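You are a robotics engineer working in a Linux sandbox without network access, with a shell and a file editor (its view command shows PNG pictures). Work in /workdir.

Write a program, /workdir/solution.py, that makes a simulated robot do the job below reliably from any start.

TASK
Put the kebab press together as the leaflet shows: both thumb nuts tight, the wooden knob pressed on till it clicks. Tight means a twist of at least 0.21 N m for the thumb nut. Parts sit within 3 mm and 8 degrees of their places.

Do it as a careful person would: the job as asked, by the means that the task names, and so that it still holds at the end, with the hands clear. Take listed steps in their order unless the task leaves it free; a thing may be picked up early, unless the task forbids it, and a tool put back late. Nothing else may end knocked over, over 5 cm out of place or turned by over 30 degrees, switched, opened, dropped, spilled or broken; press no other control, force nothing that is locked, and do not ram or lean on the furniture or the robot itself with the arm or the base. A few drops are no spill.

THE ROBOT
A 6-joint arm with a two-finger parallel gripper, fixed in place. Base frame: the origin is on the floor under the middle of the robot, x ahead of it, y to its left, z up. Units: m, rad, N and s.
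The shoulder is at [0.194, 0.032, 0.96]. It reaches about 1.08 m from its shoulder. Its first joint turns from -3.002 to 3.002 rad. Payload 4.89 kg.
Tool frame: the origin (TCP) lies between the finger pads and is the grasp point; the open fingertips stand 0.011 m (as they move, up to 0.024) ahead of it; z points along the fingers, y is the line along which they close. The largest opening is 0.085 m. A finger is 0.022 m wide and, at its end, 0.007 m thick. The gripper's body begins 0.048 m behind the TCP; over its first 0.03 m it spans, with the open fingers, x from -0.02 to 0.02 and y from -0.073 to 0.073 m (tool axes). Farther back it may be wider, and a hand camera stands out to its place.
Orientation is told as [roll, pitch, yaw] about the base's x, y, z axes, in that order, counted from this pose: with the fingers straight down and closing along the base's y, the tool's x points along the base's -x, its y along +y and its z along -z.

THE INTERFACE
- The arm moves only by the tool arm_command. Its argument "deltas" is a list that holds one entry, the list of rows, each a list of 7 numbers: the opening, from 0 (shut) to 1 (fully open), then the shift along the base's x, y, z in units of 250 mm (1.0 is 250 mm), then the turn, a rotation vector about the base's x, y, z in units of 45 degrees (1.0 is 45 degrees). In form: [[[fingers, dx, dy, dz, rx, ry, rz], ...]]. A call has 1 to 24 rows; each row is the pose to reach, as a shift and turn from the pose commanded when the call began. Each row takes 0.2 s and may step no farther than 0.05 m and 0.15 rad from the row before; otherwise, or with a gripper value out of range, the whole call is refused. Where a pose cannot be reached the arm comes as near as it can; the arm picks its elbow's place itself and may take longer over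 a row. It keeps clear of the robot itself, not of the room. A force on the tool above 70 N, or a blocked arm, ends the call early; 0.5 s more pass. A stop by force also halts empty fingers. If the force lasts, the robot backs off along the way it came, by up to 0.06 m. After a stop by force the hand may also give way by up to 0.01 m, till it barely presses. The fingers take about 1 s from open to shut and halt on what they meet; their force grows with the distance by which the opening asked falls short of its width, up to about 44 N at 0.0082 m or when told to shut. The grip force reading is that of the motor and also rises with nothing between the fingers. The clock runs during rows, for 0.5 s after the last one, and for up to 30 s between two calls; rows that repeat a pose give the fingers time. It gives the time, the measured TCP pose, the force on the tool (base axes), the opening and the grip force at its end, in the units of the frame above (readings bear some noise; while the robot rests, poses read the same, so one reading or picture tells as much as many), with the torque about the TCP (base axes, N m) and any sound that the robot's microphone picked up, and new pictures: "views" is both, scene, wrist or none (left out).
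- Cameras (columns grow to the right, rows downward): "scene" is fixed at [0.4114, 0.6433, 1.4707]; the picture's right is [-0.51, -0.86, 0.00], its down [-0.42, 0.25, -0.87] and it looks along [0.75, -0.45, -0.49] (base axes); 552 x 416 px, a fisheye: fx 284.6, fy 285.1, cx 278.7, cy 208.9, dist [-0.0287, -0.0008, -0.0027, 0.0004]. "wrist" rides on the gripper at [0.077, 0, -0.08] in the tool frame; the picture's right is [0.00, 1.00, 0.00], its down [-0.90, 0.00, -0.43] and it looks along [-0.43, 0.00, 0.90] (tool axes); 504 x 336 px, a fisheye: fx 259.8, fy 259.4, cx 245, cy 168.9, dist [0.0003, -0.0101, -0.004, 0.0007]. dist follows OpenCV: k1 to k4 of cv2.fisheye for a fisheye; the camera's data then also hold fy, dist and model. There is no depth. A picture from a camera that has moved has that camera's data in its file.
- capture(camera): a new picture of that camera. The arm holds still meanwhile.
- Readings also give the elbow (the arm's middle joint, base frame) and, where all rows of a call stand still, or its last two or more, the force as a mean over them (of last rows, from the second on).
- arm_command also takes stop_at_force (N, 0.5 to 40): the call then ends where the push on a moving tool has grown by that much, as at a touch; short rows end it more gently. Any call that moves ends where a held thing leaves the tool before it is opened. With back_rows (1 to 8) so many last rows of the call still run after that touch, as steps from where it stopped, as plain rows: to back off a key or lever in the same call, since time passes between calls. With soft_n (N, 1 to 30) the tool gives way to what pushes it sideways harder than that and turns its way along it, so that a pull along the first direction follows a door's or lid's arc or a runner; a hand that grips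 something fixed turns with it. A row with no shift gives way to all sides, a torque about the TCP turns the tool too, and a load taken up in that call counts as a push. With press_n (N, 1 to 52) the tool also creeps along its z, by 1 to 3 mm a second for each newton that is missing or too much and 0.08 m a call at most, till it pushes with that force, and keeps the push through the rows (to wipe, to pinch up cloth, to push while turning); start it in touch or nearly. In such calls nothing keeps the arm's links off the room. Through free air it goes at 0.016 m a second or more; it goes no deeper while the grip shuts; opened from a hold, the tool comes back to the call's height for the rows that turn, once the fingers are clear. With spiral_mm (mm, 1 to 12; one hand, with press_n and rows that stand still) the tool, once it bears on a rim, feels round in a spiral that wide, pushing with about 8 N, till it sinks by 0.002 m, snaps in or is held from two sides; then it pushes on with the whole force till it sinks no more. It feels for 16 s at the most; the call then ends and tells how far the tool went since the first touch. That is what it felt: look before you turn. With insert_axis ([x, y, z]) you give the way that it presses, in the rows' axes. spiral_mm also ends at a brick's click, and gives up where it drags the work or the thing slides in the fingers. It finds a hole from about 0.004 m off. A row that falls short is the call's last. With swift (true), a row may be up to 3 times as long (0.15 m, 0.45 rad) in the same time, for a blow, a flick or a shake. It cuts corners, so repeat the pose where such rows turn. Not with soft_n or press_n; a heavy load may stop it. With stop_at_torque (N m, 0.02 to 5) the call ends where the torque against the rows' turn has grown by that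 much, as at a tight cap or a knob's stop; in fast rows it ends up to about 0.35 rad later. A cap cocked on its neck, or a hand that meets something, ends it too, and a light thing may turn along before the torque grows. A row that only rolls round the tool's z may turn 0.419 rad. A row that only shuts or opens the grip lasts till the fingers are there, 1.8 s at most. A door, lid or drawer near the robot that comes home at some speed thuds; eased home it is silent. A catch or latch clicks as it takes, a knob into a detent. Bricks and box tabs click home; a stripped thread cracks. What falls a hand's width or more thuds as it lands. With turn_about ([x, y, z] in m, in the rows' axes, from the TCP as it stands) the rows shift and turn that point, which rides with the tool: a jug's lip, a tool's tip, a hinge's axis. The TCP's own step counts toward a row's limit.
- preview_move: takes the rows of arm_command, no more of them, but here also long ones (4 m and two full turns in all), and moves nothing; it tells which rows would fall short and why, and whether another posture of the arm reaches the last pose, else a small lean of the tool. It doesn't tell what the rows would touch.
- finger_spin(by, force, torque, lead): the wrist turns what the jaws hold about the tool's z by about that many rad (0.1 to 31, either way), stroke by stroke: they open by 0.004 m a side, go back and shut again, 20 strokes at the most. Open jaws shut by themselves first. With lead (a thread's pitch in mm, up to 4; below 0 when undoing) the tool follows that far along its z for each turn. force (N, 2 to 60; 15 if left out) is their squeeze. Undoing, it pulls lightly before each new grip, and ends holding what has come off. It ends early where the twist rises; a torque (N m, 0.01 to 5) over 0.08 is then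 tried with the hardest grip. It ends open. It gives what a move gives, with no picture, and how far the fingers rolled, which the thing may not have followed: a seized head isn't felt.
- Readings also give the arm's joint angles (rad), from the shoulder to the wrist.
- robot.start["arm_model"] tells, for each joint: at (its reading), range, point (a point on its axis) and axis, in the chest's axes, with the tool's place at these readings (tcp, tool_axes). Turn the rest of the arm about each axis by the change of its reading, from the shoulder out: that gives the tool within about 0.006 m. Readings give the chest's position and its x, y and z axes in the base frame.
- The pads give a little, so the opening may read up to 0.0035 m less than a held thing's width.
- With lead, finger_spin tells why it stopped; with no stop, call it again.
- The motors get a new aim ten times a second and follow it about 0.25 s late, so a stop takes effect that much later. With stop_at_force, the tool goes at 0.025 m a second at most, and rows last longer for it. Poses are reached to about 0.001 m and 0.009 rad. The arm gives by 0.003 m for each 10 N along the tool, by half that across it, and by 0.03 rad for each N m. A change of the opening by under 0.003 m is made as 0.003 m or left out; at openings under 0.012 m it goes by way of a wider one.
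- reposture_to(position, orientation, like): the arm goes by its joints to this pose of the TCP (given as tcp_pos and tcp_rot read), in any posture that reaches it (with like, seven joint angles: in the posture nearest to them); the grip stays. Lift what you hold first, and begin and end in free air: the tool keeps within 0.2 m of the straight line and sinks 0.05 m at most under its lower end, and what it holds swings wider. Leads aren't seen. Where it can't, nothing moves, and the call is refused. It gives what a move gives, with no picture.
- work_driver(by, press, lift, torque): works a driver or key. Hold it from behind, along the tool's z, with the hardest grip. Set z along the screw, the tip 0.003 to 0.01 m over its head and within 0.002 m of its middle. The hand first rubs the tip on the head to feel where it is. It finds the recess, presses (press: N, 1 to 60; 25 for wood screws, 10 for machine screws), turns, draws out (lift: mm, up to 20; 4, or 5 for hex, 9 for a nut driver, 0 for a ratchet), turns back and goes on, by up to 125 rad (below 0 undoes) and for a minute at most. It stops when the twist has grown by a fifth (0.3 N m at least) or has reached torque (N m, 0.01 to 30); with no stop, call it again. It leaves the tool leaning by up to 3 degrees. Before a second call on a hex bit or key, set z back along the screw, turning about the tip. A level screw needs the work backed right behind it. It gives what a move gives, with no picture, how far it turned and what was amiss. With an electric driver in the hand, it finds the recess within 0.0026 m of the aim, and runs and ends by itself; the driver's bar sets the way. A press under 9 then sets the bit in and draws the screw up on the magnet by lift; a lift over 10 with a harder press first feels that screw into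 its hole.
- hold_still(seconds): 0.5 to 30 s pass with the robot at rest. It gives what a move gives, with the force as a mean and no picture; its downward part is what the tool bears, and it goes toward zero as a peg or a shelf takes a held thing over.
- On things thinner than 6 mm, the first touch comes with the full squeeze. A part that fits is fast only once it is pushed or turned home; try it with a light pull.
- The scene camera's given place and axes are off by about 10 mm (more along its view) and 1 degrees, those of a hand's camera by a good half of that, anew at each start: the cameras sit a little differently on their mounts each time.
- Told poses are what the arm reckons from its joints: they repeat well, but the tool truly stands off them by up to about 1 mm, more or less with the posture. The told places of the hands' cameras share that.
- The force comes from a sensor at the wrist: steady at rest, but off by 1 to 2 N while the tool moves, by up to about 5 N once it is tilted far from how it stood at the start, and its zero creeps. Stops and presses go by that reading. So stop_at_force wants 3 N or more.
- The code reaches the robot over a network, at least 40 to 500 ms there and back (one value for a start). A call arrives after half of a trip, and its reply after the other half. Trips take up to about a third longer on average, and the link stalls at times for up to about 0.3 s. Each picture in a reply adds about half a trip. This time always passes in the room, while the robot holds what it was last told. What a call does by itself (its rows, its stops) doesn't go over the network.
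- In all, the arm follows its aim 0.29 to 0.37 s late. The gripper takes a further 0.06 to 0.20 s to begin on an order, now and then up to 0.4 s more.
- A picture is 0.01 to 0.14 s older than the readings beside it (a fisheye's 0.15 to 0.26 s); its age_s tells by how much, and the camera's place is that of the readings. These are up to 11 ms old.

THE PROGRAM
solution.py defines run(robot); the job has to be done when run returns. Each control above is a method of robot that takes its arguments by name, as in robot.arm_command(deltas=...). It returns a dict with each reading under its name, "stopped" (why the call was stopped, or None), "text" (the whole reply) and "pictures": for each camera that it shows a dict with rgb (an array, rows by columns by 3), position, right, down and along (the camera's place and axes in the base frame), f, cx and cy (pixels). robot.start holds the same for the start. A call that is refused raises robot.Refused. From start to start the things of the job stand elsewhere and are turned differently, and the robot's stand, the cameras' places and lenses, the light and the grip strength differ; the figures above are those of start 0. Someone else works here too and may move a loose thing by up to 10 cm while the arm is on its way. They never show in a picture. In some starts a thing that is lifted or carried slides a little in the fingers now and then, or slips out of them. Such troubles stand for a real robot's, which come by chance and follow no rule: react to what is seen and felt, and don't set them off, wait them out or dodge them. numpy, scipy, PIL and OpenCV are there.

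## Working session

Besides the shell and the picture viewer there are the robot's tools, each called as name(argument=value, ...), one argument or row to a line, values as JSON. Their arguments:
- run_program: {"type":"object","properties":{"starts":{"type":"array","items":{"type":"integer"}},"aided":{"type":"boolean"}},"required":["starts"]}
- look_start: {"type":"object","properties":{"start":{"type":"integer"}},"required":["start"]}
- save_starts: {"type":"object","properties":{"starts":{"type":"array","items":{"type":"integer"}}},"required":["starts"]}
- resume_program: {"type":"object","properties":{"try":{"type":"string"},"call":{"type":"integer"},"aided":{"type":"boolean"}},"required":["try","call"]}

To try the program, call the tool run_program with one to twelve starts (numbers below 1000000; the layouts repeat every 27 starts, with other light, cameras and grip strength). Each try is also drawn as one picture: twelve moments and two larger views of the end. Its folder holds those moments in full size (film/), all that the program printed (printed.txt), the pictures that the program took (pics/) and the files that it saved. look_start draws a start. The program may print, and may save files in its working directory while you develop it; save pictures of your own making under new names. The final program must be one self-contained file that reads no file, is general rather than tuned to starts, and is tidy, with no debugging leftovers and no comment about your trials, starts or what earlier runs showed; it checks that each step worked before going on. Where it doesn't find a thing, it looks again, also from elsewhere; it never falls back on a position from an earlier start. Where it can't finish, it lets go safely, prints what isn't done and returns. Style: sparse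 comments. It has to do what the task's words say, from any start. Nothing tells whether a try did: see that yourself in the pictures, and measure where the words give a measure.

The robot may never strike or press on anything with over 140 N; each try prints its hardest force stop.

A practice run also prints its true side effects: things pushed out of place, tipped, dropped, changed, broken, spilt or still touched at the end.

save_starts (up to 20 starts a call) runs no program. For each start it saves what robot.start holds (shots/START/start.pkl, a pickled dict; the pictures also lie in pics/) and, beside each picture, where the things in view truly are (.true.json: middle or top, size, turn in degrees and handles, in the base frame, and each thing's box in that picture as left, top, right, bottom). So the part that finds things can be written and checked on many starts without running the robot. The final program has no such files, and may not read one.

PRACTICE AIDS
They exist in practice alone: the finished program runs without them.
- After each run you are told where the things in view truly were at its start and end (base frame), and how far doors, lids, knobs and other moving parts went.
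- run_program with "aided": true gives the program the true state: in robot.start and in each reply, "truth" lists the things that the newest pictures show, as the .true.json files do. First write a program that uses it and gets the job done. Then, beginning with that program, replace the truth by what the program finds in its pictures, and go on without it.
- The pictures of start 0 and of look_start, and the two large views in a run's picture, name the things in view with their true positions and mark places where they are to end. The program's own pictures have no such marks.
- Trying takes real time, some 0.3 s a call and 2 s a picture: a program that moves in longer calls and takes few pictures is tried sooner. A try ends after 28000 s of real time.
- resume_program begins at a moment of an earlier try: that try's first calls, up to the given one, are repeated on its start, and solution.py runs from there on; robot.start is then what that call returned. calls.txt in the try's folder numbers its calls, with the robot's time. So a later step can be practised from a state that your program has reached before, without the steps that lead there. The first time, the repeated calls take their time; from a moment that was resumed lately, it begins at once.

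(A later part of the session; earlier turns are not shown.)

```bash
cd /workdir && ls -la . src dev tmp runs | head -120
```

```text
.:
total 76
drwxr-xr-x  9 agent agent  4096 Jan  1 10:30 .
drwxr-xr-x 22 root  root   4096 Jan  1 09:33 ..
drwxr-xr-x  2 agent agent  4096 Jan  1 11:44 dev
drwxr-xr-x  2 agent agent  4096 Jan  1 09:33 pics
drwxr-xr-x 24 agent agent  4096 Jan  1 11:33 runs
drwxr-xr-x 29 agent agent  4096 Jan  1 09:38 shots
-rw-r--r--  1 agent agent 32999 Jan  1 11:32 solution.py
drwxr-xr-x  2 agent agent  4096 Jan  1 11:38 src
drwxr-xr-x  3 agent agent  4096 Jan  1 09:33 start0
drwxr-xr-x  2 agent agent  4096 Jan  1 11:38 tmp

dev:
total 124
drwxr-xr-x 2 agent agent  4096 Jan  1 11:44 .
drwxr-xr-x 9 agent agent  4096 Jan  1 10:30 ..
-rw-r--r-- 1 agent agent  2117 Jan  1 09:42 base.py
-rw-r--r-- 1 agent agent   668 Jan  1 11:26 build.py
-rw-r--r-- 1 agent agent   988 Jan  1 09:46 cal0.json
-rw-r--r-- 1 agent agent  1351 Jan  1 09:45 cal0.py
-rw-r--r-- 1 agent agent   884 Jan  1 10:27 hand.py
-rw-r--r-- 1 agent agent 41683 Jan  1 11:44 k.py
-rw-r--r-- 1 agent agent  2420 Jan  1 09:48 m2.py
-rw-r--r-- 1 agent agent  3456 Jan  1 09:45 meas.py
-rw-r--r-- 1 agent agent  1434 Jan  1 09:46 side.py
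-rw-r--r-- 1 agent agent   608 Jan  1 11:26 t1.py
-rw-r--r-- 1 agent agent  1954 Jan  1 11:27 t2.py
-rw-r--r-- 1 agent agent   889 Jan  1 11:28 t3.py
-rw-r--r-- 1 agent agent   463 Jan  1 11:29 t4.py
-rw-r--r-- 1 agent agent   262 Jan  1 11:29 t5.py
-rw-r--r-- 1 agent agent  2103 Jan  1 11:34 t6.py
-rw-r--r-- 1 agent agent  1053 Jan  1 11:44 t7.py
-rw-r--r-- 1 agent agent  1544 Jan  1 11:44 t8.py
-rw-r--r-- 1 agent agent   302 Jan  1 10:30 truth.py
-rw-r--r-- 1 agent agent  3055 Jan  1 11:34 u.py

runs:
total 96
drwxr-xr-x 24 agent agent 4096 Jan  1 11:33 .
drwxr-xr-x  9 agent agent 4096 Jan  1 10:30 ..
drwxr-xr-x  3 agent agent 4096 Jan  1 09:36 002_start1
drwxr-xr-x  4 agent agent 4096 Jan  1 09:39 004_start0
drwxr-xr-x  4 agent agent 4096 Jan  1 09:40 005_start0
drwxr-xr-x  4 agent agent 4096 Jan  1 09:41 006_start0
drwxr-xr-x  4 agent agent 4096 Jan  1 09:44 007_start0
drwxr-xr-x  4 agent agent 4096 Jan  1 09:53 008_start0
drwxr-xr-x  4 agent agent 4096 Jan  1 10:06 009_start0
drwxr-xr-x  4 agent agent 4096 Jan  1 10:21 010_start0
drwxr-xr-x  4 agent agent 4096 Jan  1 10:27 011_start0
drwxr-xr-x  4 agent agent 4096 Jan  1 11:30 012_start17
drwxr-xr-x  4 agent agent 4096 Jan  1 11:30 012_start26
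drwxr-xr-x  4 agent agent 4096 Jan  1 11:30 012_start9
drwxr-xr-x  4 agent agent 4096 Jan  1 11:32 013_start47
drwxr-xr-x  3 agent agent 4096 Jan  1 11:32 014_start47
drwxr-xr-x  4 agent agent 4096 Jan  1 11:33 015_start13
drwxr-xr-x  4 agent agent 4096 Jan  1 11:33 015_start28
drwxr-xr-x  4 agent agent 4096 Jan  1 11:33 015_start30
drwxr-xr-x  4 agent agent 4096 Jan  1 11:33 015_start35
drwxr-xr-x  4 agent agent 4096 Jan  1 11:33 015_start37
drwxr-xr-x  4 agent agent 4096 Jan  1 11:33 015_start39
drwxr-xr-x  4 agent agent 4096 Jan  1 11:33 015_start41
drwxr-xr-x  4 agent agent 4096 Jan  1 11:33 015_start43

src:
total 60
drwxr-xr-x 2 agent agent  4096 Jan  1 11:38 .
drwxr-xr-x 9 agent agent  4096 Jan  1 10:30 ..
-rw-r--r-- 1 agent agent  1976 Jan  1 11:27 a_head.py
-rw-r--r-- 1 agent agent  3818 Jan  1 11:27 b_kin.py
-rw-r--r-- 1 agent agent  8094 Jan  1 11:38 c_shapes.py
-rw-r--r-- 1 agent agent 11995 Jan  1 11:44 d_view.py
-rw-r--r-- 1 agent agent  6465 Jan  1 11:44 e_find.py
-rw-r--r-- 1 agent agent  6189 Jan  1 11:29 f_arm.py
-rw-r--r-- 1 agent agent  1998 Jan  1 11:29 h_job.py
-rw-r--r-- 1 agent agent  1148 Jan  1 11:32 z_dbg.py

tmp:
total 1148
drwxr-xr-x 2 agent agent   4096 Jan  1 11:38 .
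drwxr-xr-x 9 agent agent   4096 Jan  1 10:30 ..
-rw-r--r-- 1 agent agent   1681 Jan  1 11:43 a.txt
-rw-r--r-- 1 agent agent   2684 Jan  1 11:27 cal007.pkl
-rw-r--r-- 1 agent agent   2377 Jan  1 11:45 cals.pkl
-rw-r--r-- 1 agent agent 990095 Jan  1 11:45 m.png
-rw-r--r-- 1 agent agent 153164 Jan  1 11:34 m2.png
-rw-r--r-- 1 agent agent    641 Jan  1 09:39 mont.py
-rw-r--r-- 1 agent agent    203 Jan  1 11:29 run_survey.py
```

```bash
cd /workdir && cat src/a_head.py src/b_kin.py src/c_shapes.py
```

```text
"""Assembles the kebab press: dish, spacers, yoke, nozzle, barrel, piston, crossbar, nuts, collar, knob.

Parts are found and measured by fitting their edges in the wrist camera's pictures. Every grasp and
path is checked against a model of the whole arm, and every step is checked before the next begins.
"""
from functools import cached_property
from itertools import product

import cv2
import numpy as np
from scipy import ndimage
from scipy.spatial.transform import Rotation

X, Y, Z = np.eye(3)
norm = np.linalg.norm


class Trouble(Exception):
    """A step did not go as planned."""


# ---------------------------------------------------------------- poses

def dot(a, b):
    return np.sum(a * b, -1)


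def unit(v):
    return v / np.maximum(norm(v, axis=-1, keepdims=True), 1e-12)


def pose(R=np.eye(3), p=np.zeros(3)):
    R, p = np.asarray(R), np.asarray(p)
    T = np.zeros(np.broadcast_shapes(R.shape[:-2], p.shape[:-1]) + (4, 4))
    T[..., :3, :3], T[..., :3, 3], T[..., 3, 3] = R, p, 1
    return T


def shift(p):
    return pose(p=p)


def turn(axis, angle=1.0):
    vector = np.asarray(angle)[..., None] * axis
    return pose(Rotation.from_rotvec(vector.reshape(-1, 3)).as_matrix().reshape(vector.shape + (3,)))


def undo(T):
    return np.linalg.inv(T)


def carry(T, points):
    """Points (rows) of a frame T, or of many frames, in the outer frame."""
    return points @ np.swapaxes(T[..., :3, :3], -1, -2) + T[..., None, :3, 3]


def rotation_between(A, B):
    return Rotation.from_matrix(B[:3, :3] @ A[:3, :3].T).as_rotvec()


def heading(v):
    return np.arctan2(v[1], v[0])


def line(A, B, step=0.01, swing=0.1):
    """Poses on the straight way from A (left out) to B."""
    d, w = B[:3, 3] - A[:3, 3], rotation_between(A, B)
    count = max(1, int(np.ceil(max(norm(d) / step, norm(w) / swing))))
    k = np.arange(1, count + 1) / count
    return pose(turn(w, k)[:, :3, :3] @ A[:3, :3], A[:3, 3] + k[:, None] * d)


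DOWN = turn(Y, np.pi)


# ---------------------------------------------------------------- kinematics

BASE = np.array([0.06, 0.0, 0.96])
UPPER, FORE, SIDE, WRIST, TOOL = 0.425, 0.392, 0.134, 0.1, 0.2418
Q_LOW = np.array([-2.9, -1.5, 0.14, -1.05, 0.4, -3.0])
Q_HIGH = np.array([2.9, 1.85, 2.75, 4.65, 2.75, 3.0])


def arm_frames(q):
    """Elbow, end of forearm, wrist point, sideways axis and tool pose for joint rows q."""
    q1, q2, q3, q4, q5, q6 = (q[..., i, None] for i in range(6))
    ahead = np.cos(q1) * X + np.sin(q1) * Y
    left = np.cross(Z, ahead)

    def lean(angle):
        return np.sin(angle) * ahead + np.cos(angle) * Z

    elbow = BASE + UPPER * lean(q2)
    fore = elbow + FORE * lean(q2 + q3)
    link = lean(np.pi / 2 + q2 + q3 - q4)
    wrist = fore + SIDE * left + WRIST * link
    z = np.sin(q5) * lean(np.pi + q2 + q3 - q4) + np.cos(q5) * left
    x = -np.cos(q6) * link - np.sin(q6) * np.cross(z, link)
    return elbow, fore, wrist, left, pose(np.stack([x, np.cross(z, x), z], -1), wrist + TOOL * z)


def forward(q):
    return arm_frames(q)[-1]


def inverse(T):
    """Joint rows for tool poses T, and which of them lie within reach and range."""
    x, z = T[..., :3, 0], T[..., :3, 2]
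    w = T[..., :3, 3] - TOOL * z - BASE
    out = np.sqrt(np.maximum(w[..., 0] ** 2 + w[..., 1] ** 2 - SIDE ** 2, 1e-6))
    q1 = np.arctan2(w[..., 1], w[..., 0]) - np.arctan2(SIDE, out)
    ahead = np.cos(q1)[..., None] * X + np.sin(q1)[..., None] * Y
    left = np.cross(Z, ahead)
    link = unit(np.cross(z, left))
    a, b = out - WRIST * dot(link, ahead), w[..., 2] - WRIST * link[..., 2]
    q3 = np.arccos(np.clip((a * a + b * b - UPPER ** 2 - FORE ** 2) / (2 * UPPER * FORE), -1, 1))
    q2 = np.arctan2(a, b) - np.arctan2(FORE * np.sin(q3), UPPER + FORE * np.cos(q3))
    q4 = q2 + q3 + np.arctan2(link[..., 2], dot(link, ahead))
    q5 = np.arccos(np.clip(dot(z, left), -1, 1))
    q6 = np.arctan2(-dot(x, np.cross(z, link)), -dot(x, link))
    q = np.stack([q1, q2, q3, q4, q5, q6], -1)
    return q, np.all((q > Q_LOW) & (q < Q_HIGH), -1)


def fingertip(width):
    """How far the fingertips stand ahead of the TCP at this opening."""
    return 0.024 - 0.057 * (1 - np.sqrt(1 - ((width / 2 - 0.0065) / 0.057) ** 2))


def hand_balls(width):
    """Spheres (x, y, z, radius) in the tool frame that cover the hand."""
    tip, half = fingertip(width), width / 2
    balls = []
    for s in (-1, 1):
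        for x in (-0.0075, 0.0075):
            balls += [(x, s * (half + 0.0035), tip - d, 0.004) for d in (0.0035, 0.011, 0.02)]
            balls += [(x, s * (half + 0.006), tip - 0.03, 0.006),
                      (x, s * (half + 0.017), tip - 0.05, 0.014),
                      (1.8 * x, s * (half + 0.004), tip - 0.05, 0.007),
                      (x, s * (0.6 * half + 0.031), -0.062, 0.014)]
        balls += [(0, s * (0.2 * half + 0.051), -0.083, 0.015), (0, s * 0.018, -0.068, 0.021),
                  (-0.043, s * 0.01, -0.09, 0.016), (-0.043, s * 0.01, -0.116, 0.016)]
    balls += [(0, 0, -0.068, 0.021), (0.083, 0, -0.096, 0.025), (0.055, 0, -0.116, 0.012)]
    balls += [(0, 0, z, 0.042) for z in (-0.112, -0.14, -0.17, -0.2, -0.23, -0.26)]
    return np.array(balls)


def arm_balls(q, carried):
    """Centres and radii of the spheres on the hand (carried) and on the arm's links."""
    elbow, fore, wrist, left, T = arm_frames(q)
    knee = fore + SIDE * left
    links = [(elbow + k * (fore - elbow), 0.06 if k == 0 else 0.044) for k in np.linspace(0, 1, 11)]
    links += [(fore + k * left, 0.044) for k in (-0.015, 0.03, 0.065, 0.1)]
    links += [(knee + k * (wrist - knee), 0.043) for k in (-0.15, 0.2, 0.5, 0.8)]
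    centres = np.concatenate([carry(T, carried[:, :3]), np.stack([c for c, _ in links], -2)], -2)
    return centres, np.r_[carried[:, 3], [r for _, r in links]]


# ---------------------------------------------------------------- shapes

TABLE_TOP, BOARD_TOP, POST = 0.74, 0.752, 0.072


def slab(z0, z1, r, top=None, bore=0, bore_top=None, box=(0, 0), x=0, holes=0):
    """An upright disc, cone or box with corner radius r, a bore, and holes for the posts (mm)."""
    half = np.maximum(np.array(box) / 2 - r, 0)
    return np.array([x, z0, z1, *half, r, top or r, bore, bore_top or bore, holes]) / 1000


def slab_distance(slabs, points):
    x0, z0, z1, hx, hy, r0, r1, b0, b1, holes = slabs.T
    x, y, z = points[:, 0, None] - x0, points[:, 1, None], points[:, 2, None]
    k = np.clip((z - z0) / (z1 - z0), 0, 1)
    u, v = abs(x) - hx, abs(y) - hy
    flat = np.hypot(np.maximum(u, 0), np.maximum(v, 0)) + np.minimum(np.maximum(u, v), 0) - r0 - k * (r1 - r0)
    if b1.any():
        flat = np.maximum(flat, np.where(b1 > 0, b0 + k * (b1 - b0) - np.hypot(x, y), -1))
    if holes.any():
        flat = np.maximum(flat, holes - np.hypot(abs(x) - POST, y))
    up = np.maximum(z0 - z, z - z1)
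    return (np.hypot(np.maximum(flat, 0), np.maximum(up, 0)) + np.minimum(np.maximum(flat, up), 0)).min(1)


def outline(x, z, hx, hy, r, step):
    """Points, tangents and outward normals round a rounded box; r below zero is a hole."""
    count = 4 * int(np.ceil(abs(r) * np.pi / 2 / step + (0 if hx else 2)))
    angles = (np.arange(count) + 0.5) * 2 * np.pi / count
    out = np.c_[np.cos(angles), np.sin(angles), 0 * angles]
    base = np.sign(out) * [hx, hy, 0]
    for normal, along, far, half in ((X, Y, hx, hy), (Y, X, hy, hx)):
        run = np.linspace(-half, half, int(2 * half / step))[:, None] * along
        base = np.vstack([base, run + far * normal, run - far * normal])
        out = np.vstack([out, 0 * run + normal, 0 * run - normal])
    return np.stack([base + abs(r) * out + [x, 0, z], np.cross(Z, out), np.sign(r) * out], 1)


class Kind:
    """Shape and colour of a thing, the tilts at which it can lie, and where it is gripped."""

    def __init__(self, name, colour, slabs, rests=(0,), dome=(), grips=(), flips=False):
        self.name, self.colour, self.grips, self.flips = name, colour, grips, flips
        self.rests = np.radians(rests)
        self.sharp = np.array(slabs)
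        self.slabs = np.array(slabs + [slab(a[0], b[0], a[1], b[1]) for a, b in zip(dome, dome[1:])])
        x0, z0, z1, hx, hy, r0, r1 = self.slabs.T[:7]
        widest = np.maximum(r0, r1)
        self.half = np.array([max(abs(x0) + hx + widest), max(hy + widest), max(z1) / 2])
        self.height, self.round = max(z1), not hx.any()
        self.step = max(self.half[0] / 20, 0.002)
        rims = []
        for x, z0, z1, hx, hy, r0, r1, b0, b1, holes in self.sharp:
            step = self.step if hx else min(self.step, 0.004)
            for z, r, bore in ((z0, r0, b0), (z1, r1, b1)):
                rims.append(outline(x, z, hx, hy, r, step))
                rims += [outline(at, z, 0, 0, -size, min(step, 0.003))
                         for at, size in ((x, bore), (-POST, holes), (POST, holes)) if size]
        self.rims = np.vstack(rims)
        self.dome = np.vstack([self.rims[:0]] + [outline(0, z / 1000, 0, 0, r / 1000, 0.003) for z, r in dome])
        grid = np.stack(np.meshgrid(*[np.linspace(-h, h, 2 * int(h / self.step / 3) + 3) for h in 0.9 * self.half]), -1)
        grid = grid.reshape(-1, 3) + self.half * Z
        self.body = np.vstack([self.rims[::3, 0], self.dome[::5, 0], grid[slab_distance(self.slabs, grid) < 0.002]])
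        self.core = (self.body - self.half * Z) * 0.8 + self.half * Z

    def edges(self, eye):
        """Points, tangents and outward normals of all that may show as an edge from the eye."""
        edges = [self.rims]
        for x, z0, z1, hx, _, r0, r1 in self.sharp[:, :7]:
            sight = eye - x * X
            facing = (r0 + (r1 - r0) / (z1 - z0) * (sight[2] - z0)) / max(norm(sight[:2]), 1e-6)
            if not hx and abs(facing) < 0.9:
                k = np.linspace(0, 1, int((z1 - z0) / min(self.step, 0.003)) + 2)[1:-1, None]
                for angle in heading(sight) + np.arccos(facing) * np.array([-1, 1]):
                    out = np.cos(angle) * X + np.sin(angle) * Y
                    along = (r1 - r0) * out + (z1 - z0) * Z
                    edges.append(np.stack([x * X + r0 * out + z0 * Z + k * along, 0 * k + unit(along), 0 * k + out], 1))
        if len(self.dome):
            rays, ahead = self.dome[:, 0] - eye, unit(self.half * Z - eye)
            flat = rays / dot(rays, ahead)[:, None] @ np.linalg.svd(ahead[None])[2][1:].T
            hull = self.dome[cv2.convexHull(flat.astype(np.float32), returnPoints=False)[:, 0]]
            hull[:, 1] = unit(np.roll(hull[:, 0], 1, 0) - np.roll(hull[:, 0], -1, 0))
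            hull[:, 2] = unit(hull[:, 0] - hull[:, 0].mean(0))
            edges.append(hull)
        return np.vstack(edges)


TABLE = Kind("table", "wood", [slab(0, 100, 1, box=(3000, 3000))])
LEAFLET = Kind("leaflet", "white", [slab(0, 290, 1, box=(480, 40))])
SCENE_CAMERA = Kind("scene camera", "black", [slab(0, 100, 50)])
AIRSPACE = Kind("space above the board", None, [slab(0, 200, 1, box=(1100, 560))])
BOARD = Kind("board", "blue", [slab(0, 12, 1, box=(860, 340))])
STAND = Kind("stand", "red", [slab(0, 3, 12, box=(170, 90)), slab(3, 18, 12, box=(199, 123)), slab(18, 21, 39.4, bore=37.3)]
             + [slab(*size, x=x) for x in (-72, 72) for size in ((18, 163, 6.3), (163, 194, 3.6))])
HOLDER = Kind("holder", "white", [slab(0, 7, 1, box=(60, 60)), slab(7, 26, 21, bore=16.5)])
REST = Kind("rest", "white", [slab(0, 7, 1, box=(110, 170))] + [slab(7, 14, 1, box=(8, 170), x=x) for x in (-48, 48)])
DISH = Kind("dish", "steel", [slab(0, 2, 34.5, 35.4), slab(2, 23, 35.4, 45.5, 34.2, 44.3)])
SPACER = Kind("spacer", "black", [slab(0, 58, 12.35, bore=7.3)], (0, 90), flips=True)
YOKE = Kind("yoke", "white", [slab(0, 12, 1, bore=16.4, box=(179.5, 57.7), holes=7.1)], flips=True)
NOZZLE = Kind("nozzle", "brass", [slab(0, 10, 11, 15.5), slab(10, 28, 15.5), slab(28, 40, 24.8, bore=10.5)], (0, 65, 180))
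BARREL = Kind("barrel", "steel", [slab(0, 75, 29, bore=25.5)], (0, 90), flips=True)
PISTON = Kind("piston", "white", [slab(0, 13.5, 25), slab(13.5, 125, 7)], (0, 99))
BAR = Kind("crossbar", "red", [slab(0, 14, 1, bore=7.7, box=(179.6, 33.8), holes=4.7)], flips=True)
NUT = Kind("thumb nut", "brass", [slab(0, 4.5, 8.5, bore=3.8), slab(4.5, 16, 14.5, bore=3.8)], (0, 90, 180))
COLLAR = Kind("collar", "green", [slab(0, 16, 15.8, bore=7.8)], (0, 90, 30), flips=True)
KNOB = Kind("knob", "brown", [slab(0, 14, 13.3, bore=7)], (0, 64, 180),
            dome=[(14, 13.3), (17, 18.5), (20, 23.5), (24, 23.8), (28, 23.8), (31, 23.5), (33.4, 21), (35, 14), (36, 5)])
RISES = {YOKE: [REST.height], BAR: [REST.height], NOZZLE: [0.008]}


class Thing:
    def __init__(self, kind, at):
        self.kind, self.pose = kind, at

    @property
    def place(self):
        return self.pose[:3, 3]

    @property
    def middle(self):
        return self.pose[:3, 3] + self.pose[:3, 2] * self.kind.height / 2


def distance(things, points, limit):
    """Distance of each point from the nearest of the things, up to a limit."""
    flat = points.reshape(-1, 3)
    found = np.broadcast_to(limit, points.shape[:-1]).flatten()
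    for thing in things:
        middle, extent = thing.middle, abs(thing.pose[:3, :3]) @ thing.kind.half
        near = np.flatnonzero(abs(flat[:, 2] - middle[2]) - extent[2] < np.maximum(found, 0))
        near = near[(abs(flat[near] - middle) - extent).max(1) < np.maximum(found[near], 0)]
        if len(near):
            local = (flat[near] - thing.place) @ thing.pose[:3, :3]
            found[near] = np.minimum(found[near], slab_distance(thing.kind.slabs, local))
    return found.reshape(points.shape[:-1])


def resting(kind, place, tilt=0.0, yaw=0.0):
    """Pose of a thing that lies with its middle over place and its lowest point at that height."""
    T = turn(Z, yaw) @ turn(X, tilt)
    T[:3, 3] = place - T[:3, 2] * kind.height / 2 * [1, 1, 0] - Z * carry(T, kind.body)[:, 2].min()
    return T
```

```bash
cd /workdir && cat src/d_view.py src/e_find.py
```

```text
# ---------------------------------------------------------------- pictures

# Margins in log colour against the board: red over green, blue over green, brightness.
COLOURS = {
    "red": lambda r, b, light: [r + b - 0.15],
    "brass": lambda r, b, light: [-0.6 - b - np.maximum(r - 0.35, 0)],
    "green": lambda r, b, light: [-0.13 - r, -0.22 - b],
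    "brown": lambda r, b, light: [r - 0.37, b + 0.8, -0.3 - b, 0.1 - r - b, (0.15 - light) / 2],
    "black": lambda r, b, light: [(-0.7 - light) / 3, b + 0.45, 0.35 - r, r + 0.15],
    "white": lambda r, b, light: [r - 0.04, 0.25 - r, b + 0.3, -0.07 - b, (light + 0.3) / 3],
    "steel": lambda r, b, light: [0.25 - r, r + 0.12, b + 0.3, np.maximum(-0.07 - b, (-0.35 - light) / 3)],
}


def sample(image, uv, how=cv2.INTER_LINEAR):
    uv = uv.astype(np.float32)
    return cv2.remap(image, uv[..., 0], uv[..., 1], how, borderMode=cv2.BORDER_REPLICATE)


def told_pose(picture):
    u, _, v = np.linalg.svd(np.c_[picture["right"], picture["down"], picture["along"]])
    return pose(u @ v, picture["position"])


class Mount:
    """The wrist camera's pose in the tool frame: as told, and as calibrated."""

    def __init__(self, told):
        self.told, self.true = told, told.copy()


class View:
    """A picture of the wrist camera, with the tool's pose and the finger opening."""

    def __init__(self, picture, width, mount):
        self.lens, self.width, self.mount = picture, width, mount
        self.tool = told_pose(picture) @ undo(mount.told)
        self.rgb = picture["rgb"].astype(np.float32)
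        self.light = cv2.GaussianBlur((self.rgb / 255) ** 2.2, (0, 0), 0.7)
        rows, columns = self.rgb.shape[:2]
        self.mask = np.zeros((rows, columns), np.uint8)
        cv2.circle(self.mask, (int(picture["cx"]), int(picture["cy"])), int(0.54 * columns), 2, -1)
        self.mask[:3] = self.mask[-3:] = self.mask[:, :3] = self.mask[:, -3:] = 0
        tip, half = fingertip(width), width / 2
        pad = [(x, half + y, tip - z) for x in (-0.011, 0.012)
               for y, z in ((-0.001, 0), (0.008, 0), (0.013, 0.025), (0.013, 0.07), (-0.001, 0.07))]
        link = [(0.015, half, tip - 0.045), (0.012, half + 0.027, tip - 0.041), (0.012, half / 2 + 0.055, -0.06),
                (0.03, 0.075, -0.08), (0.02, half - 0.008, -0.07)]
        for corners in (np.array(part) * [1, side, 1] for part in (pad, link) for side in (-1, 1)):
            hull = cv2.convexHull(self.pixels(carry(self.tool, corners)).astype(np.int32))
            self.mask = np.minimum(self.mask, cv2.fillConvexPoly(0 * self.mask + 2, hull, 1))

    @property
    def camera(self):
        return self.tool @ self.mount.true

    def pixels(self, points):
        lens, camera = self.lens, self.camera
        local = (points - camera[:3, 3]) @ camera[:3, :3]
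        r = np.hypot(local[..., 0], local[..., 1]) + 1e-9
        t = np.minimum(np.arctan2(r, local[..., 2]), 1.5)
        scale = t * np.polyval([*lens["dist"][::-1], 1], t * t) / r
        return local[..., :2] * scale[..., None] * [lens["f"], lens["fy"]] + [lens["cx"], lens["cy"]]

    def slopes(self, points):
        """Pixels per metre along x, y and z."""
        return (self.pixels(points[:, None] + 1e-5 * np.eye(3)) - self.pixels(points)[:, None]) / 1e-5

    def shows(self, points):
        """Which points lie in the picture and are not behind the fingers."""
        uv = np.clip(np.rint(self.pixels(points)), 0, np.array(self.mask.shape[::-1]) - 1).astype(int)
        state = self.mask[uv[..., 1], uv[..., 0]]
        local = (points - self.tool[:3, 3]) @ self.tool[:3, :3]
        between = (abs(local[..., 1]) < self.width / 2 - 0.001) | (local[..., 0] > 0.013) & (local[..., 2] < 0.03)
        return (state == 2) | (state == 1) & between

    def clear(self, points, things):
        """Which points are not hidden by these things."""
        rays = self.camera[:3, 3] - points
        depth = 0.22 if len(things) > 1 else 2 * max(thing.kind.half.max() for thing in things)
        along = np.r_[np.geomspace(0.0008, 0.016, 10), np.arange(0.02, depth, 0.004)]
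        along = np.minimum(along, norm(rays, axis=1)[:, None])
        return distance(things, points[:, None] + along[..., None] * unit(rays)[:, None], 0.0001).min(1) > -0.0001

    def edges(self, thing, others=()):
        """Visible edge points of a thing, their pixels, and the edges' normals in the picture."""
        edges = thing.kind.edges(carry(undo(thing.pose), self.camera[None, :3, 3])[0]) @ thing.pose[:3, :3].T
        edges[:, 0] += thing.place
        edges = edges[self.shows(edges[:, 0])]
        edges = edges[self.clear(edges[:, 0] + 0.0005 * edges[:, 2], {thing, *others})]
        uv = self.pixels(edges[:, 0])
        along = unit(self.pixels(edges[:, 0] + 1e-5 * edges[:, 1]) - uv)
        return edges[:, 0], uv, along[:, ::-1] * [-1, 1]

    def balance(self, board, fallback):
        """Takes the board's colour as the reference for all colours."""
        points = carry(board.pose, BOARD.body * [1, 1, 0] + BOARD.height * Z)
        points = points[self.shows(points)]
        self.reference = fallback
        if len(points) > 12:
            colours = np.log(sample(self.rgb, self.pixels(points)[None])[0] + 5)
            blueness = colours[:, 2] - colours[:, 0]
            self.reference = np.median(colours[blueness >= np.median(blueness)], 0)
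        self.tints = {}

    def tint(self, colour, points):
        """How well the picture has this colour at these points."""
        if colour not in self.tints:
            r, g, b = np.moveaxis(np.log(cv2.GaussianBlur(self.rgb, (0, 0), 0.8) + 5) - self.reference, -1, 0)
            margins = COLOURS[colour](r - g, b - g, (r + g + b) / 3)
            self.tints[colour] = np.clip(0.5 + np.min(margins, 0) / 0.08, 0, 1).astype(np.float32)
        return sample(self.tints[colour], self.pixels(points.reshape(len(points), -1, 3))).reshape(points.shape[:-1])

    @cached_property
    def ridges(self):
        """For each of eight directions, how clearly each pixel lies on an edge that faces that way."""
        smooth = cv2.GaussianBlur(self.rgb, (0, 0), 0.9)
        gx, gy = (cv2.Sobel(smooth, -1, *order, ksize=1) / 2 for order in ((1, 0), (0, 1)))
        xx, xy, yy = dot(gx, gx), dot(gx, gy), dot(gy, gy)
        maps = []
        for angle in np.arange(8) * np.pi / 8:
            c, s = float(np.cos(angle)), float(np.sin(angle))
            power = np.maximum(c * c * xx + 2 * c * s * xy + s * s * yy, 0)
            peak = power / (cv2.dilate(power, np.ones((3, 3))) + 1e-3)
            maps.append(cv2.GaussianBlur(peak * power / (4 * (xx + yy) - 3 * power + 16), (0, 0), 0.6))
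        return np.array(maps, np.float16)

    def support(self, uv, normals):
        bins = np.rint(np.arctan2(normals[:, 1], normals[:, 0]) * 8 / np.pi).astype(int) % 8
        uv = np.clip(np.rint(uv), 0, np.array(self.mask.shape[::-1]) - 1).astype(int)
        return self.ridges[bins, uv[..., 1], uv[..., 0]].astype(np.float32)

    def gaps(self, uv, normals, reach):
        """How far along each normal the picture's edge lies, and how much to trust it."""
        offsets = np.arange(-reach - 1, reach + 1.1, 0.5)
        across = uv[:, None] + offsets[:, None] * normals[:, None]
        aside = normals[:, None, ::-1] * [-0.8, 0.8]
        light = sum(sample(self.light, across + side * aside, cv2.INTER_CUBIC) for side in (-1, 1)) / 2
        steep = norm(light[:, 2:] - light[:, :-2], axis=2)
        before, here, after, offsets = steep[:, :-2], steep[:, 1:-1], steep[:, 2:], offsets[2:-2]
        contrast = here / (np.maximum(light[:, 2:-2].max(2), 0) + 0.01) ** 0.6
        merit = (here > before) & (here >= after)
        merit = merit * contrast ** 2 / (contrast ** 2 + (0.035 * reach) ** 2) * np.exp(-(offsets / reach) ** 2)
        best = np.arange(len(uv)), merit.argmax(1)
        bend = np.minimum(before[best] - 2 * here[best] + after[best], -1e-9)
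        return offsets[best[1]] + np.clip(0.25 * (before[best] - after[best]) / bend, -0.5, 0.5), merit[best]


# ---------------------------------------------------------------- fitting

def nudge(frame, delta):
    """The motion of a shift and turn (six numbers) along and about a frame's axes."""
    delta = np.asarray(delta)
    return frame @ shift(delta[..., :3]) @ turn(delta[..., 3:]) @ undo(frame)


def levers(points, slopes, frame):
    return np.c_[slopes @ frame[:3, :3], np.cross(points - frame[:3, 3], slopes) @ frame[:3, :3]]


def fit(views, groups, others, spread, reaches=(3, 2, 1.5), frame=None, mount=None):
    """Moves each rigid group of things, and the mount if given, till the edges match the pictures."""
    homes = [[thing.pose for thing in group] for group in groups]
    frames = [shift(group[0].middle) if frame is None else frame for group in groups]
    prior = (np.r_[np.tile(spread, len(groups)), [0.006] * 3, [0.012] * 3] + 1e-6) ** -2.0
    delta, home_mount = np.zeros(len(prior)), views[0].mount.true
    for reach in reaches:
        rows = []
        for view, (i, group) in product(views, enumerate(groups)):
            for thing in group:
                points, uv, normals = view.edges(thing, others)
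                if len(points):
                    slopes = dot(view.slopes(points), normals[:, None])
                    row = np.zeros((len(points), len(prior)))
                    row[:, 6 * i:6 * i + 6] = levers(points, slopes, frames[i])
                    row[:, -6:] = -levers(points, slopes, view.camera) if mount else 0
                    rows.append((row, *view.gaps(uv, normals, reach)))
        if not rows:
            return
        J, gaps, trust = (np.concatenate(column) for column in zip(*rows))
        step = 0 * delta
        for scale in (0.8, 0.5, 0.35, 0.35, 0.35):
            weighted = J.T * trust / (1 + ((gaps - J @ step) / (scale * reach)) ** 2)
            step = np.linalg.solve(weighted @ J + np.diag(prior), weighted @ gaps - prior * delta)
        delta += step
        for i, group in enumerate(groups):
            for thing, home in zip(group, homes[i]):
                thing.pose = nudge(frames[i], delta[6 * i:6 * i + 6]) @ home
        if mount:
            mount.true = home_mount @ nudge(np.eye(4), delta[-6:])


def search(views, group, others, motions):
    """The mean support of the group's edges after each of these small motions."""
    total, count = np.zeros(len(motions)), 0
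    for view, thing in product(views, group):
        points, _, normals = view.edges(thing, others)
        skip = 1 + len(points) * len(motions) // 60000
        total += skip * view.support(view.pixels(carry(motions, points[::skip])), normals[::skip]).sum(-1)
        count += len(points)
    return total / max(count, 20)


def slide(views, group, others, reach, step, yaws=(0,)):
    """Moves a group over the table to where its edges are best supported."""
    ticks = np.arange(-reach, reach + step / 2, step)
    motions = nudge(shift(group[0].middle), [(x, y, 0, 0, 0, yaw) for x, y, yaw in product(ticks, ticks, yaws)])
    scores = search(views, group, others, motions)
    for thing in group:
        thing.pose = motions[scores.argmax()] @ thing.pose
    return scores.max()


def evidence(views, thing, others):
    """From 0 to 1, how well edges and colour speak for the thing being where it is; None if out of sight."""
    edges, tints = [], []
    others = [other for other in others if other is not thing]
    for view in views:
        edges.append(view.support(*view.edges(thing, others)[1:]))
        points = carry(thing.pose, thing.kind.core)
        points = points[view.shows(points)]
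        points = points[view.clear(points, others)] if others else points
        if len(points):
            tints.append(view.tint(thing.kind.colour, points))
    edges = np.concatenate(edges)
    if len(edges) < 25 or not tints:
        return None
    return edges.sum() / (len(edges) + 15) * min(1, 0.3 + 1.5 * np.concatenate(tints).mean())


# ---------------------------------------------------------------- finding things

def blue_patch(views):
    """Pose and size of the bluest large patch at the board's height."""
    ticks = np.arange(-1.3, 1.3, 0.01)
    grid = np.stack([*np.meshgrid(ticks, ticks), np.full((len(ticks),) * 2, BOARD_TOP)], -1)
    blue, seen = np.zeros((2, *grid.shape[:2]))
    for view in views:
        r, g, b = np.moveaxis(np.log(sample(view.rgb, view.pixels(grid)) + 2), -1, 0)
        ok = view.shows(grid) & (unit(view.camera[:3, 3] - grid)[..., 2] > 0.35) & (g > 3.5) & (abs(2 * g - r - b) < 0.15)
        blue += ok * (b - r + 1)
        seen += ok
    blue /= np.maximum(seen, 1)
    labels, _ = ndimage.label(ndimage.binary_opening(blue > max(ndimage.median_filter(blue, 9).max() - 0.17, 0.85)))
    sizes = np.bincount(labels.ravel(), minlength=2)[1:]
    if sizes.max() < 60:
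        return None, 0
    centre, size, angle = cv2.minAreaRect(grid[labels == sizes.argmax() + 1][:, :2].astype(np.float32))
    at = shift([*centre, TABLE_TOP]) @ turn(Z, np.radians(angle + 90 * (size[1] > size[0])))
    return at @ turn(Z, np.pi * (at[:3, 1] @ (at[:3, 3] - BASE) < 0)), np.array([max(size), min(size)])


def supports(kind, place, board):
    """The heights on which a thing may lie at this place."""
    outside = float(max(abs(carry(undo(board.pose), place[None])[0, :2]) - BOARD.half[:2]))
    heights = [BOARD_TOP] * (outside < 0.012) + [TABLE_TOP] * (outside > -0.005)
    return heights + [BOARD_TOP + rise for rise in RISES.get(kind, ())]


def footprint(kind, tilt, yaw, cell):
    size = int(norm(kind.half) / cell) + 4
    points = carry(resting(kind, 0 * Z, tilt, yaw), kind.body)[:, :2] / cell + size
    inside = cv2.fillConvexPoly(np.zeros((2 * size + 1,) * 2, np.float32), cv2.convexHull(np.rint(points).astype(np.int32)), 1)
    around = cv2.dilate(inside, np.ones((7, 7))) - inside
    return inside / inside.sum() - 0.6 * around / around.sum()


def rim_match(kind, views, plane, weights, cell):
    """How clearly a circle as wide as the kind's top shows round each point of a plane."""
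    total = 0
    for view, weight in zip(views, weights):
        flat = sample(cv2.GaussianBlur(view.rgb, (0, 0), 1), view.pixels(plane))
        slope = cv2.Sobel(flat, -1, 1, 0, ksize=1) + 1j * cv2.Sobel(flat, -1, 0, 1, ksize=1)
        total = total + weight * dot(slope, slope) / (dot(abs(slope), abs(slope)) + 600)
    total /= sum(weights) + 0.1
    ticks = np.arange(-20, 21) * cell
    spot = ticks + 1j * ticks[:, None]
    ring = np.exp(-((abs(spot) - kind.half[0] + 0.001) / cell) ** 2)
    ring = ring / ring.sum() * np.exp(2j * np.angle(spot))
    return cv2.filter2D(total.real, -1, ring.real) + cv2.filter2D(total.imag, -1, ring.imag)


def guesses(kind, views, board, others):
    """Places, tilts and headings at which the kind's colour fills its footprint, best first."""
    cell, found = 0.003, []
    cells = np.meshgrid(np.arange(-0.6, 0.6, cell), np.arange(-0.22, 0.36, cell), BOARD.height)
    grid = np.concatenate(cells, -1) @ board.pose[:3, :3].T + board.place
    for tilt in kind.rests:
        body = carry(resting(kind, 0 * Z, tilt), kind.body)
        wide = norm(body[:, :2], axis=1)
        by_rim = kind.colour == "steel" and not tilt
        plane = grid + Z * (kind.height if by_rim else body[wide > 0.8 * wide.max(), 2].mean())
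        seen = [view.shows(plane) * np.maximum(unit(view.camera[:3, 3] - plane)[..., 2] - 0.4, 0) for view in views]
        heat = sum(weight * view.tint(kind.colour, plane) for weight, view in zip(seen, views)) / (sum(seen) + 0.1)
        heat = (heat * (distance(others, plane + 0.001 * Z, 0.001) > 0)).astype(np.float32)
        if kind.round:
            yaws = np.arange(0, np.pi * (2 - (kind.flips and tilt > 1.5)), 0.26) if np.sin(tilt) > 0.1 else np.zeros(1)
        else:
            yaws = np.arange(0, np.pi, 0.06)
        match = np.array([cv2.filter2D(heat, -1, footprint(kind, tilt, yaw, cell)) for yaw in yaws])
        if by_rim:
            match = 1.5 * rim_match(kind, views, plane, seen, cell)[None]
        best = match.max(0)
        for i, j in np.argwhere((best == ndimage.maximum_filter(best, 11)) & (best > 0.1)):
            likely = yaws[match[:, i, j] >= (0.8 if kind.round else 0.97) * best[i, j]]
            found.append((best[i, j], grid[i, j], tilt, likely + heading(board.pose[:3, 0])))
    return sorted(found, key=lambda guess: -guess[0])


def settle(views, thing, others, board):
    """Fits a thing freely, then lays it flat if it is close to a way in which it can lie."""
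    kind = thing.kind
    fit(views, [[thing]], others, [0.004, 0.004, 0.003, 0.1, 0.1, 0.1], (3, 2, 2, 1.5))
    free, score = thing.pose, evidence(views, thing, others) or 0
    tilt = kind.rests[abs(kind.rests - np.arccos(free[2, 2].clip(-1, 1))).argmin()]
    low = carry(free, kind.body)[:, 2].min()
    height = min(supports(kind, thing.middle, board), key=lambda z: abs(z - low))
    yaw = heading(free[:3, 2]) + np.pi / 2 if np.sin(tilt) > 0.1 else heading(free[:3, 0])
    thing.pose = resting(kind, np.r_[thing.middle[:2], height], tilt, yaw)
    fit(views, [[thing]], others, [0.004, 0.004, 0, 0, 0, 0.1])
    flat = evidence(views, thing, others) or 0
    if flat > 0.9 * score:
        return flat
    thing.pose = free
    return score * 0.9


def locate(kind, views, board, others):
    """The best-supported thing of this kind in the pictures, and its evidence."""
    best, score = None, 0
    found = guesses(kind, views, board, others)
    for match, place, tilt, yaws in found[:30]:
        if score > 0.45 and match < 0.7 * found[0][0]:
            break
        near = sorted(views, key=lambda view: norm(view.camera[:3, 3] - place) + (not view.shows(place)))[:4]
        trials = [Thing(kind, resting(kind, np.r_[place[:2], z], tilt, yaw)) for z, yaw in product(supports(kind, place, board), yaws)]
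        turns = (0,) if kind.round else (-0.02, 0, 0.02)
        scores = [slide(near, [trial], [], 0.012, 0.002, turns) for trial in trials]
        trial = trials[np.argmax(scores)]
        if max(scores) > 0.6 * score and distance(others, carry(trial.pose, kind.core), 0.001).min() > -0.004:
            trial_score = settle(views, trial, others, board)
            locate.log.append((trial_score, match, tilt, trial))  #dbg
            if trial_score > score:
                best, score = trial, trial_score
    return best, score
locate.log = []  #dbg
```

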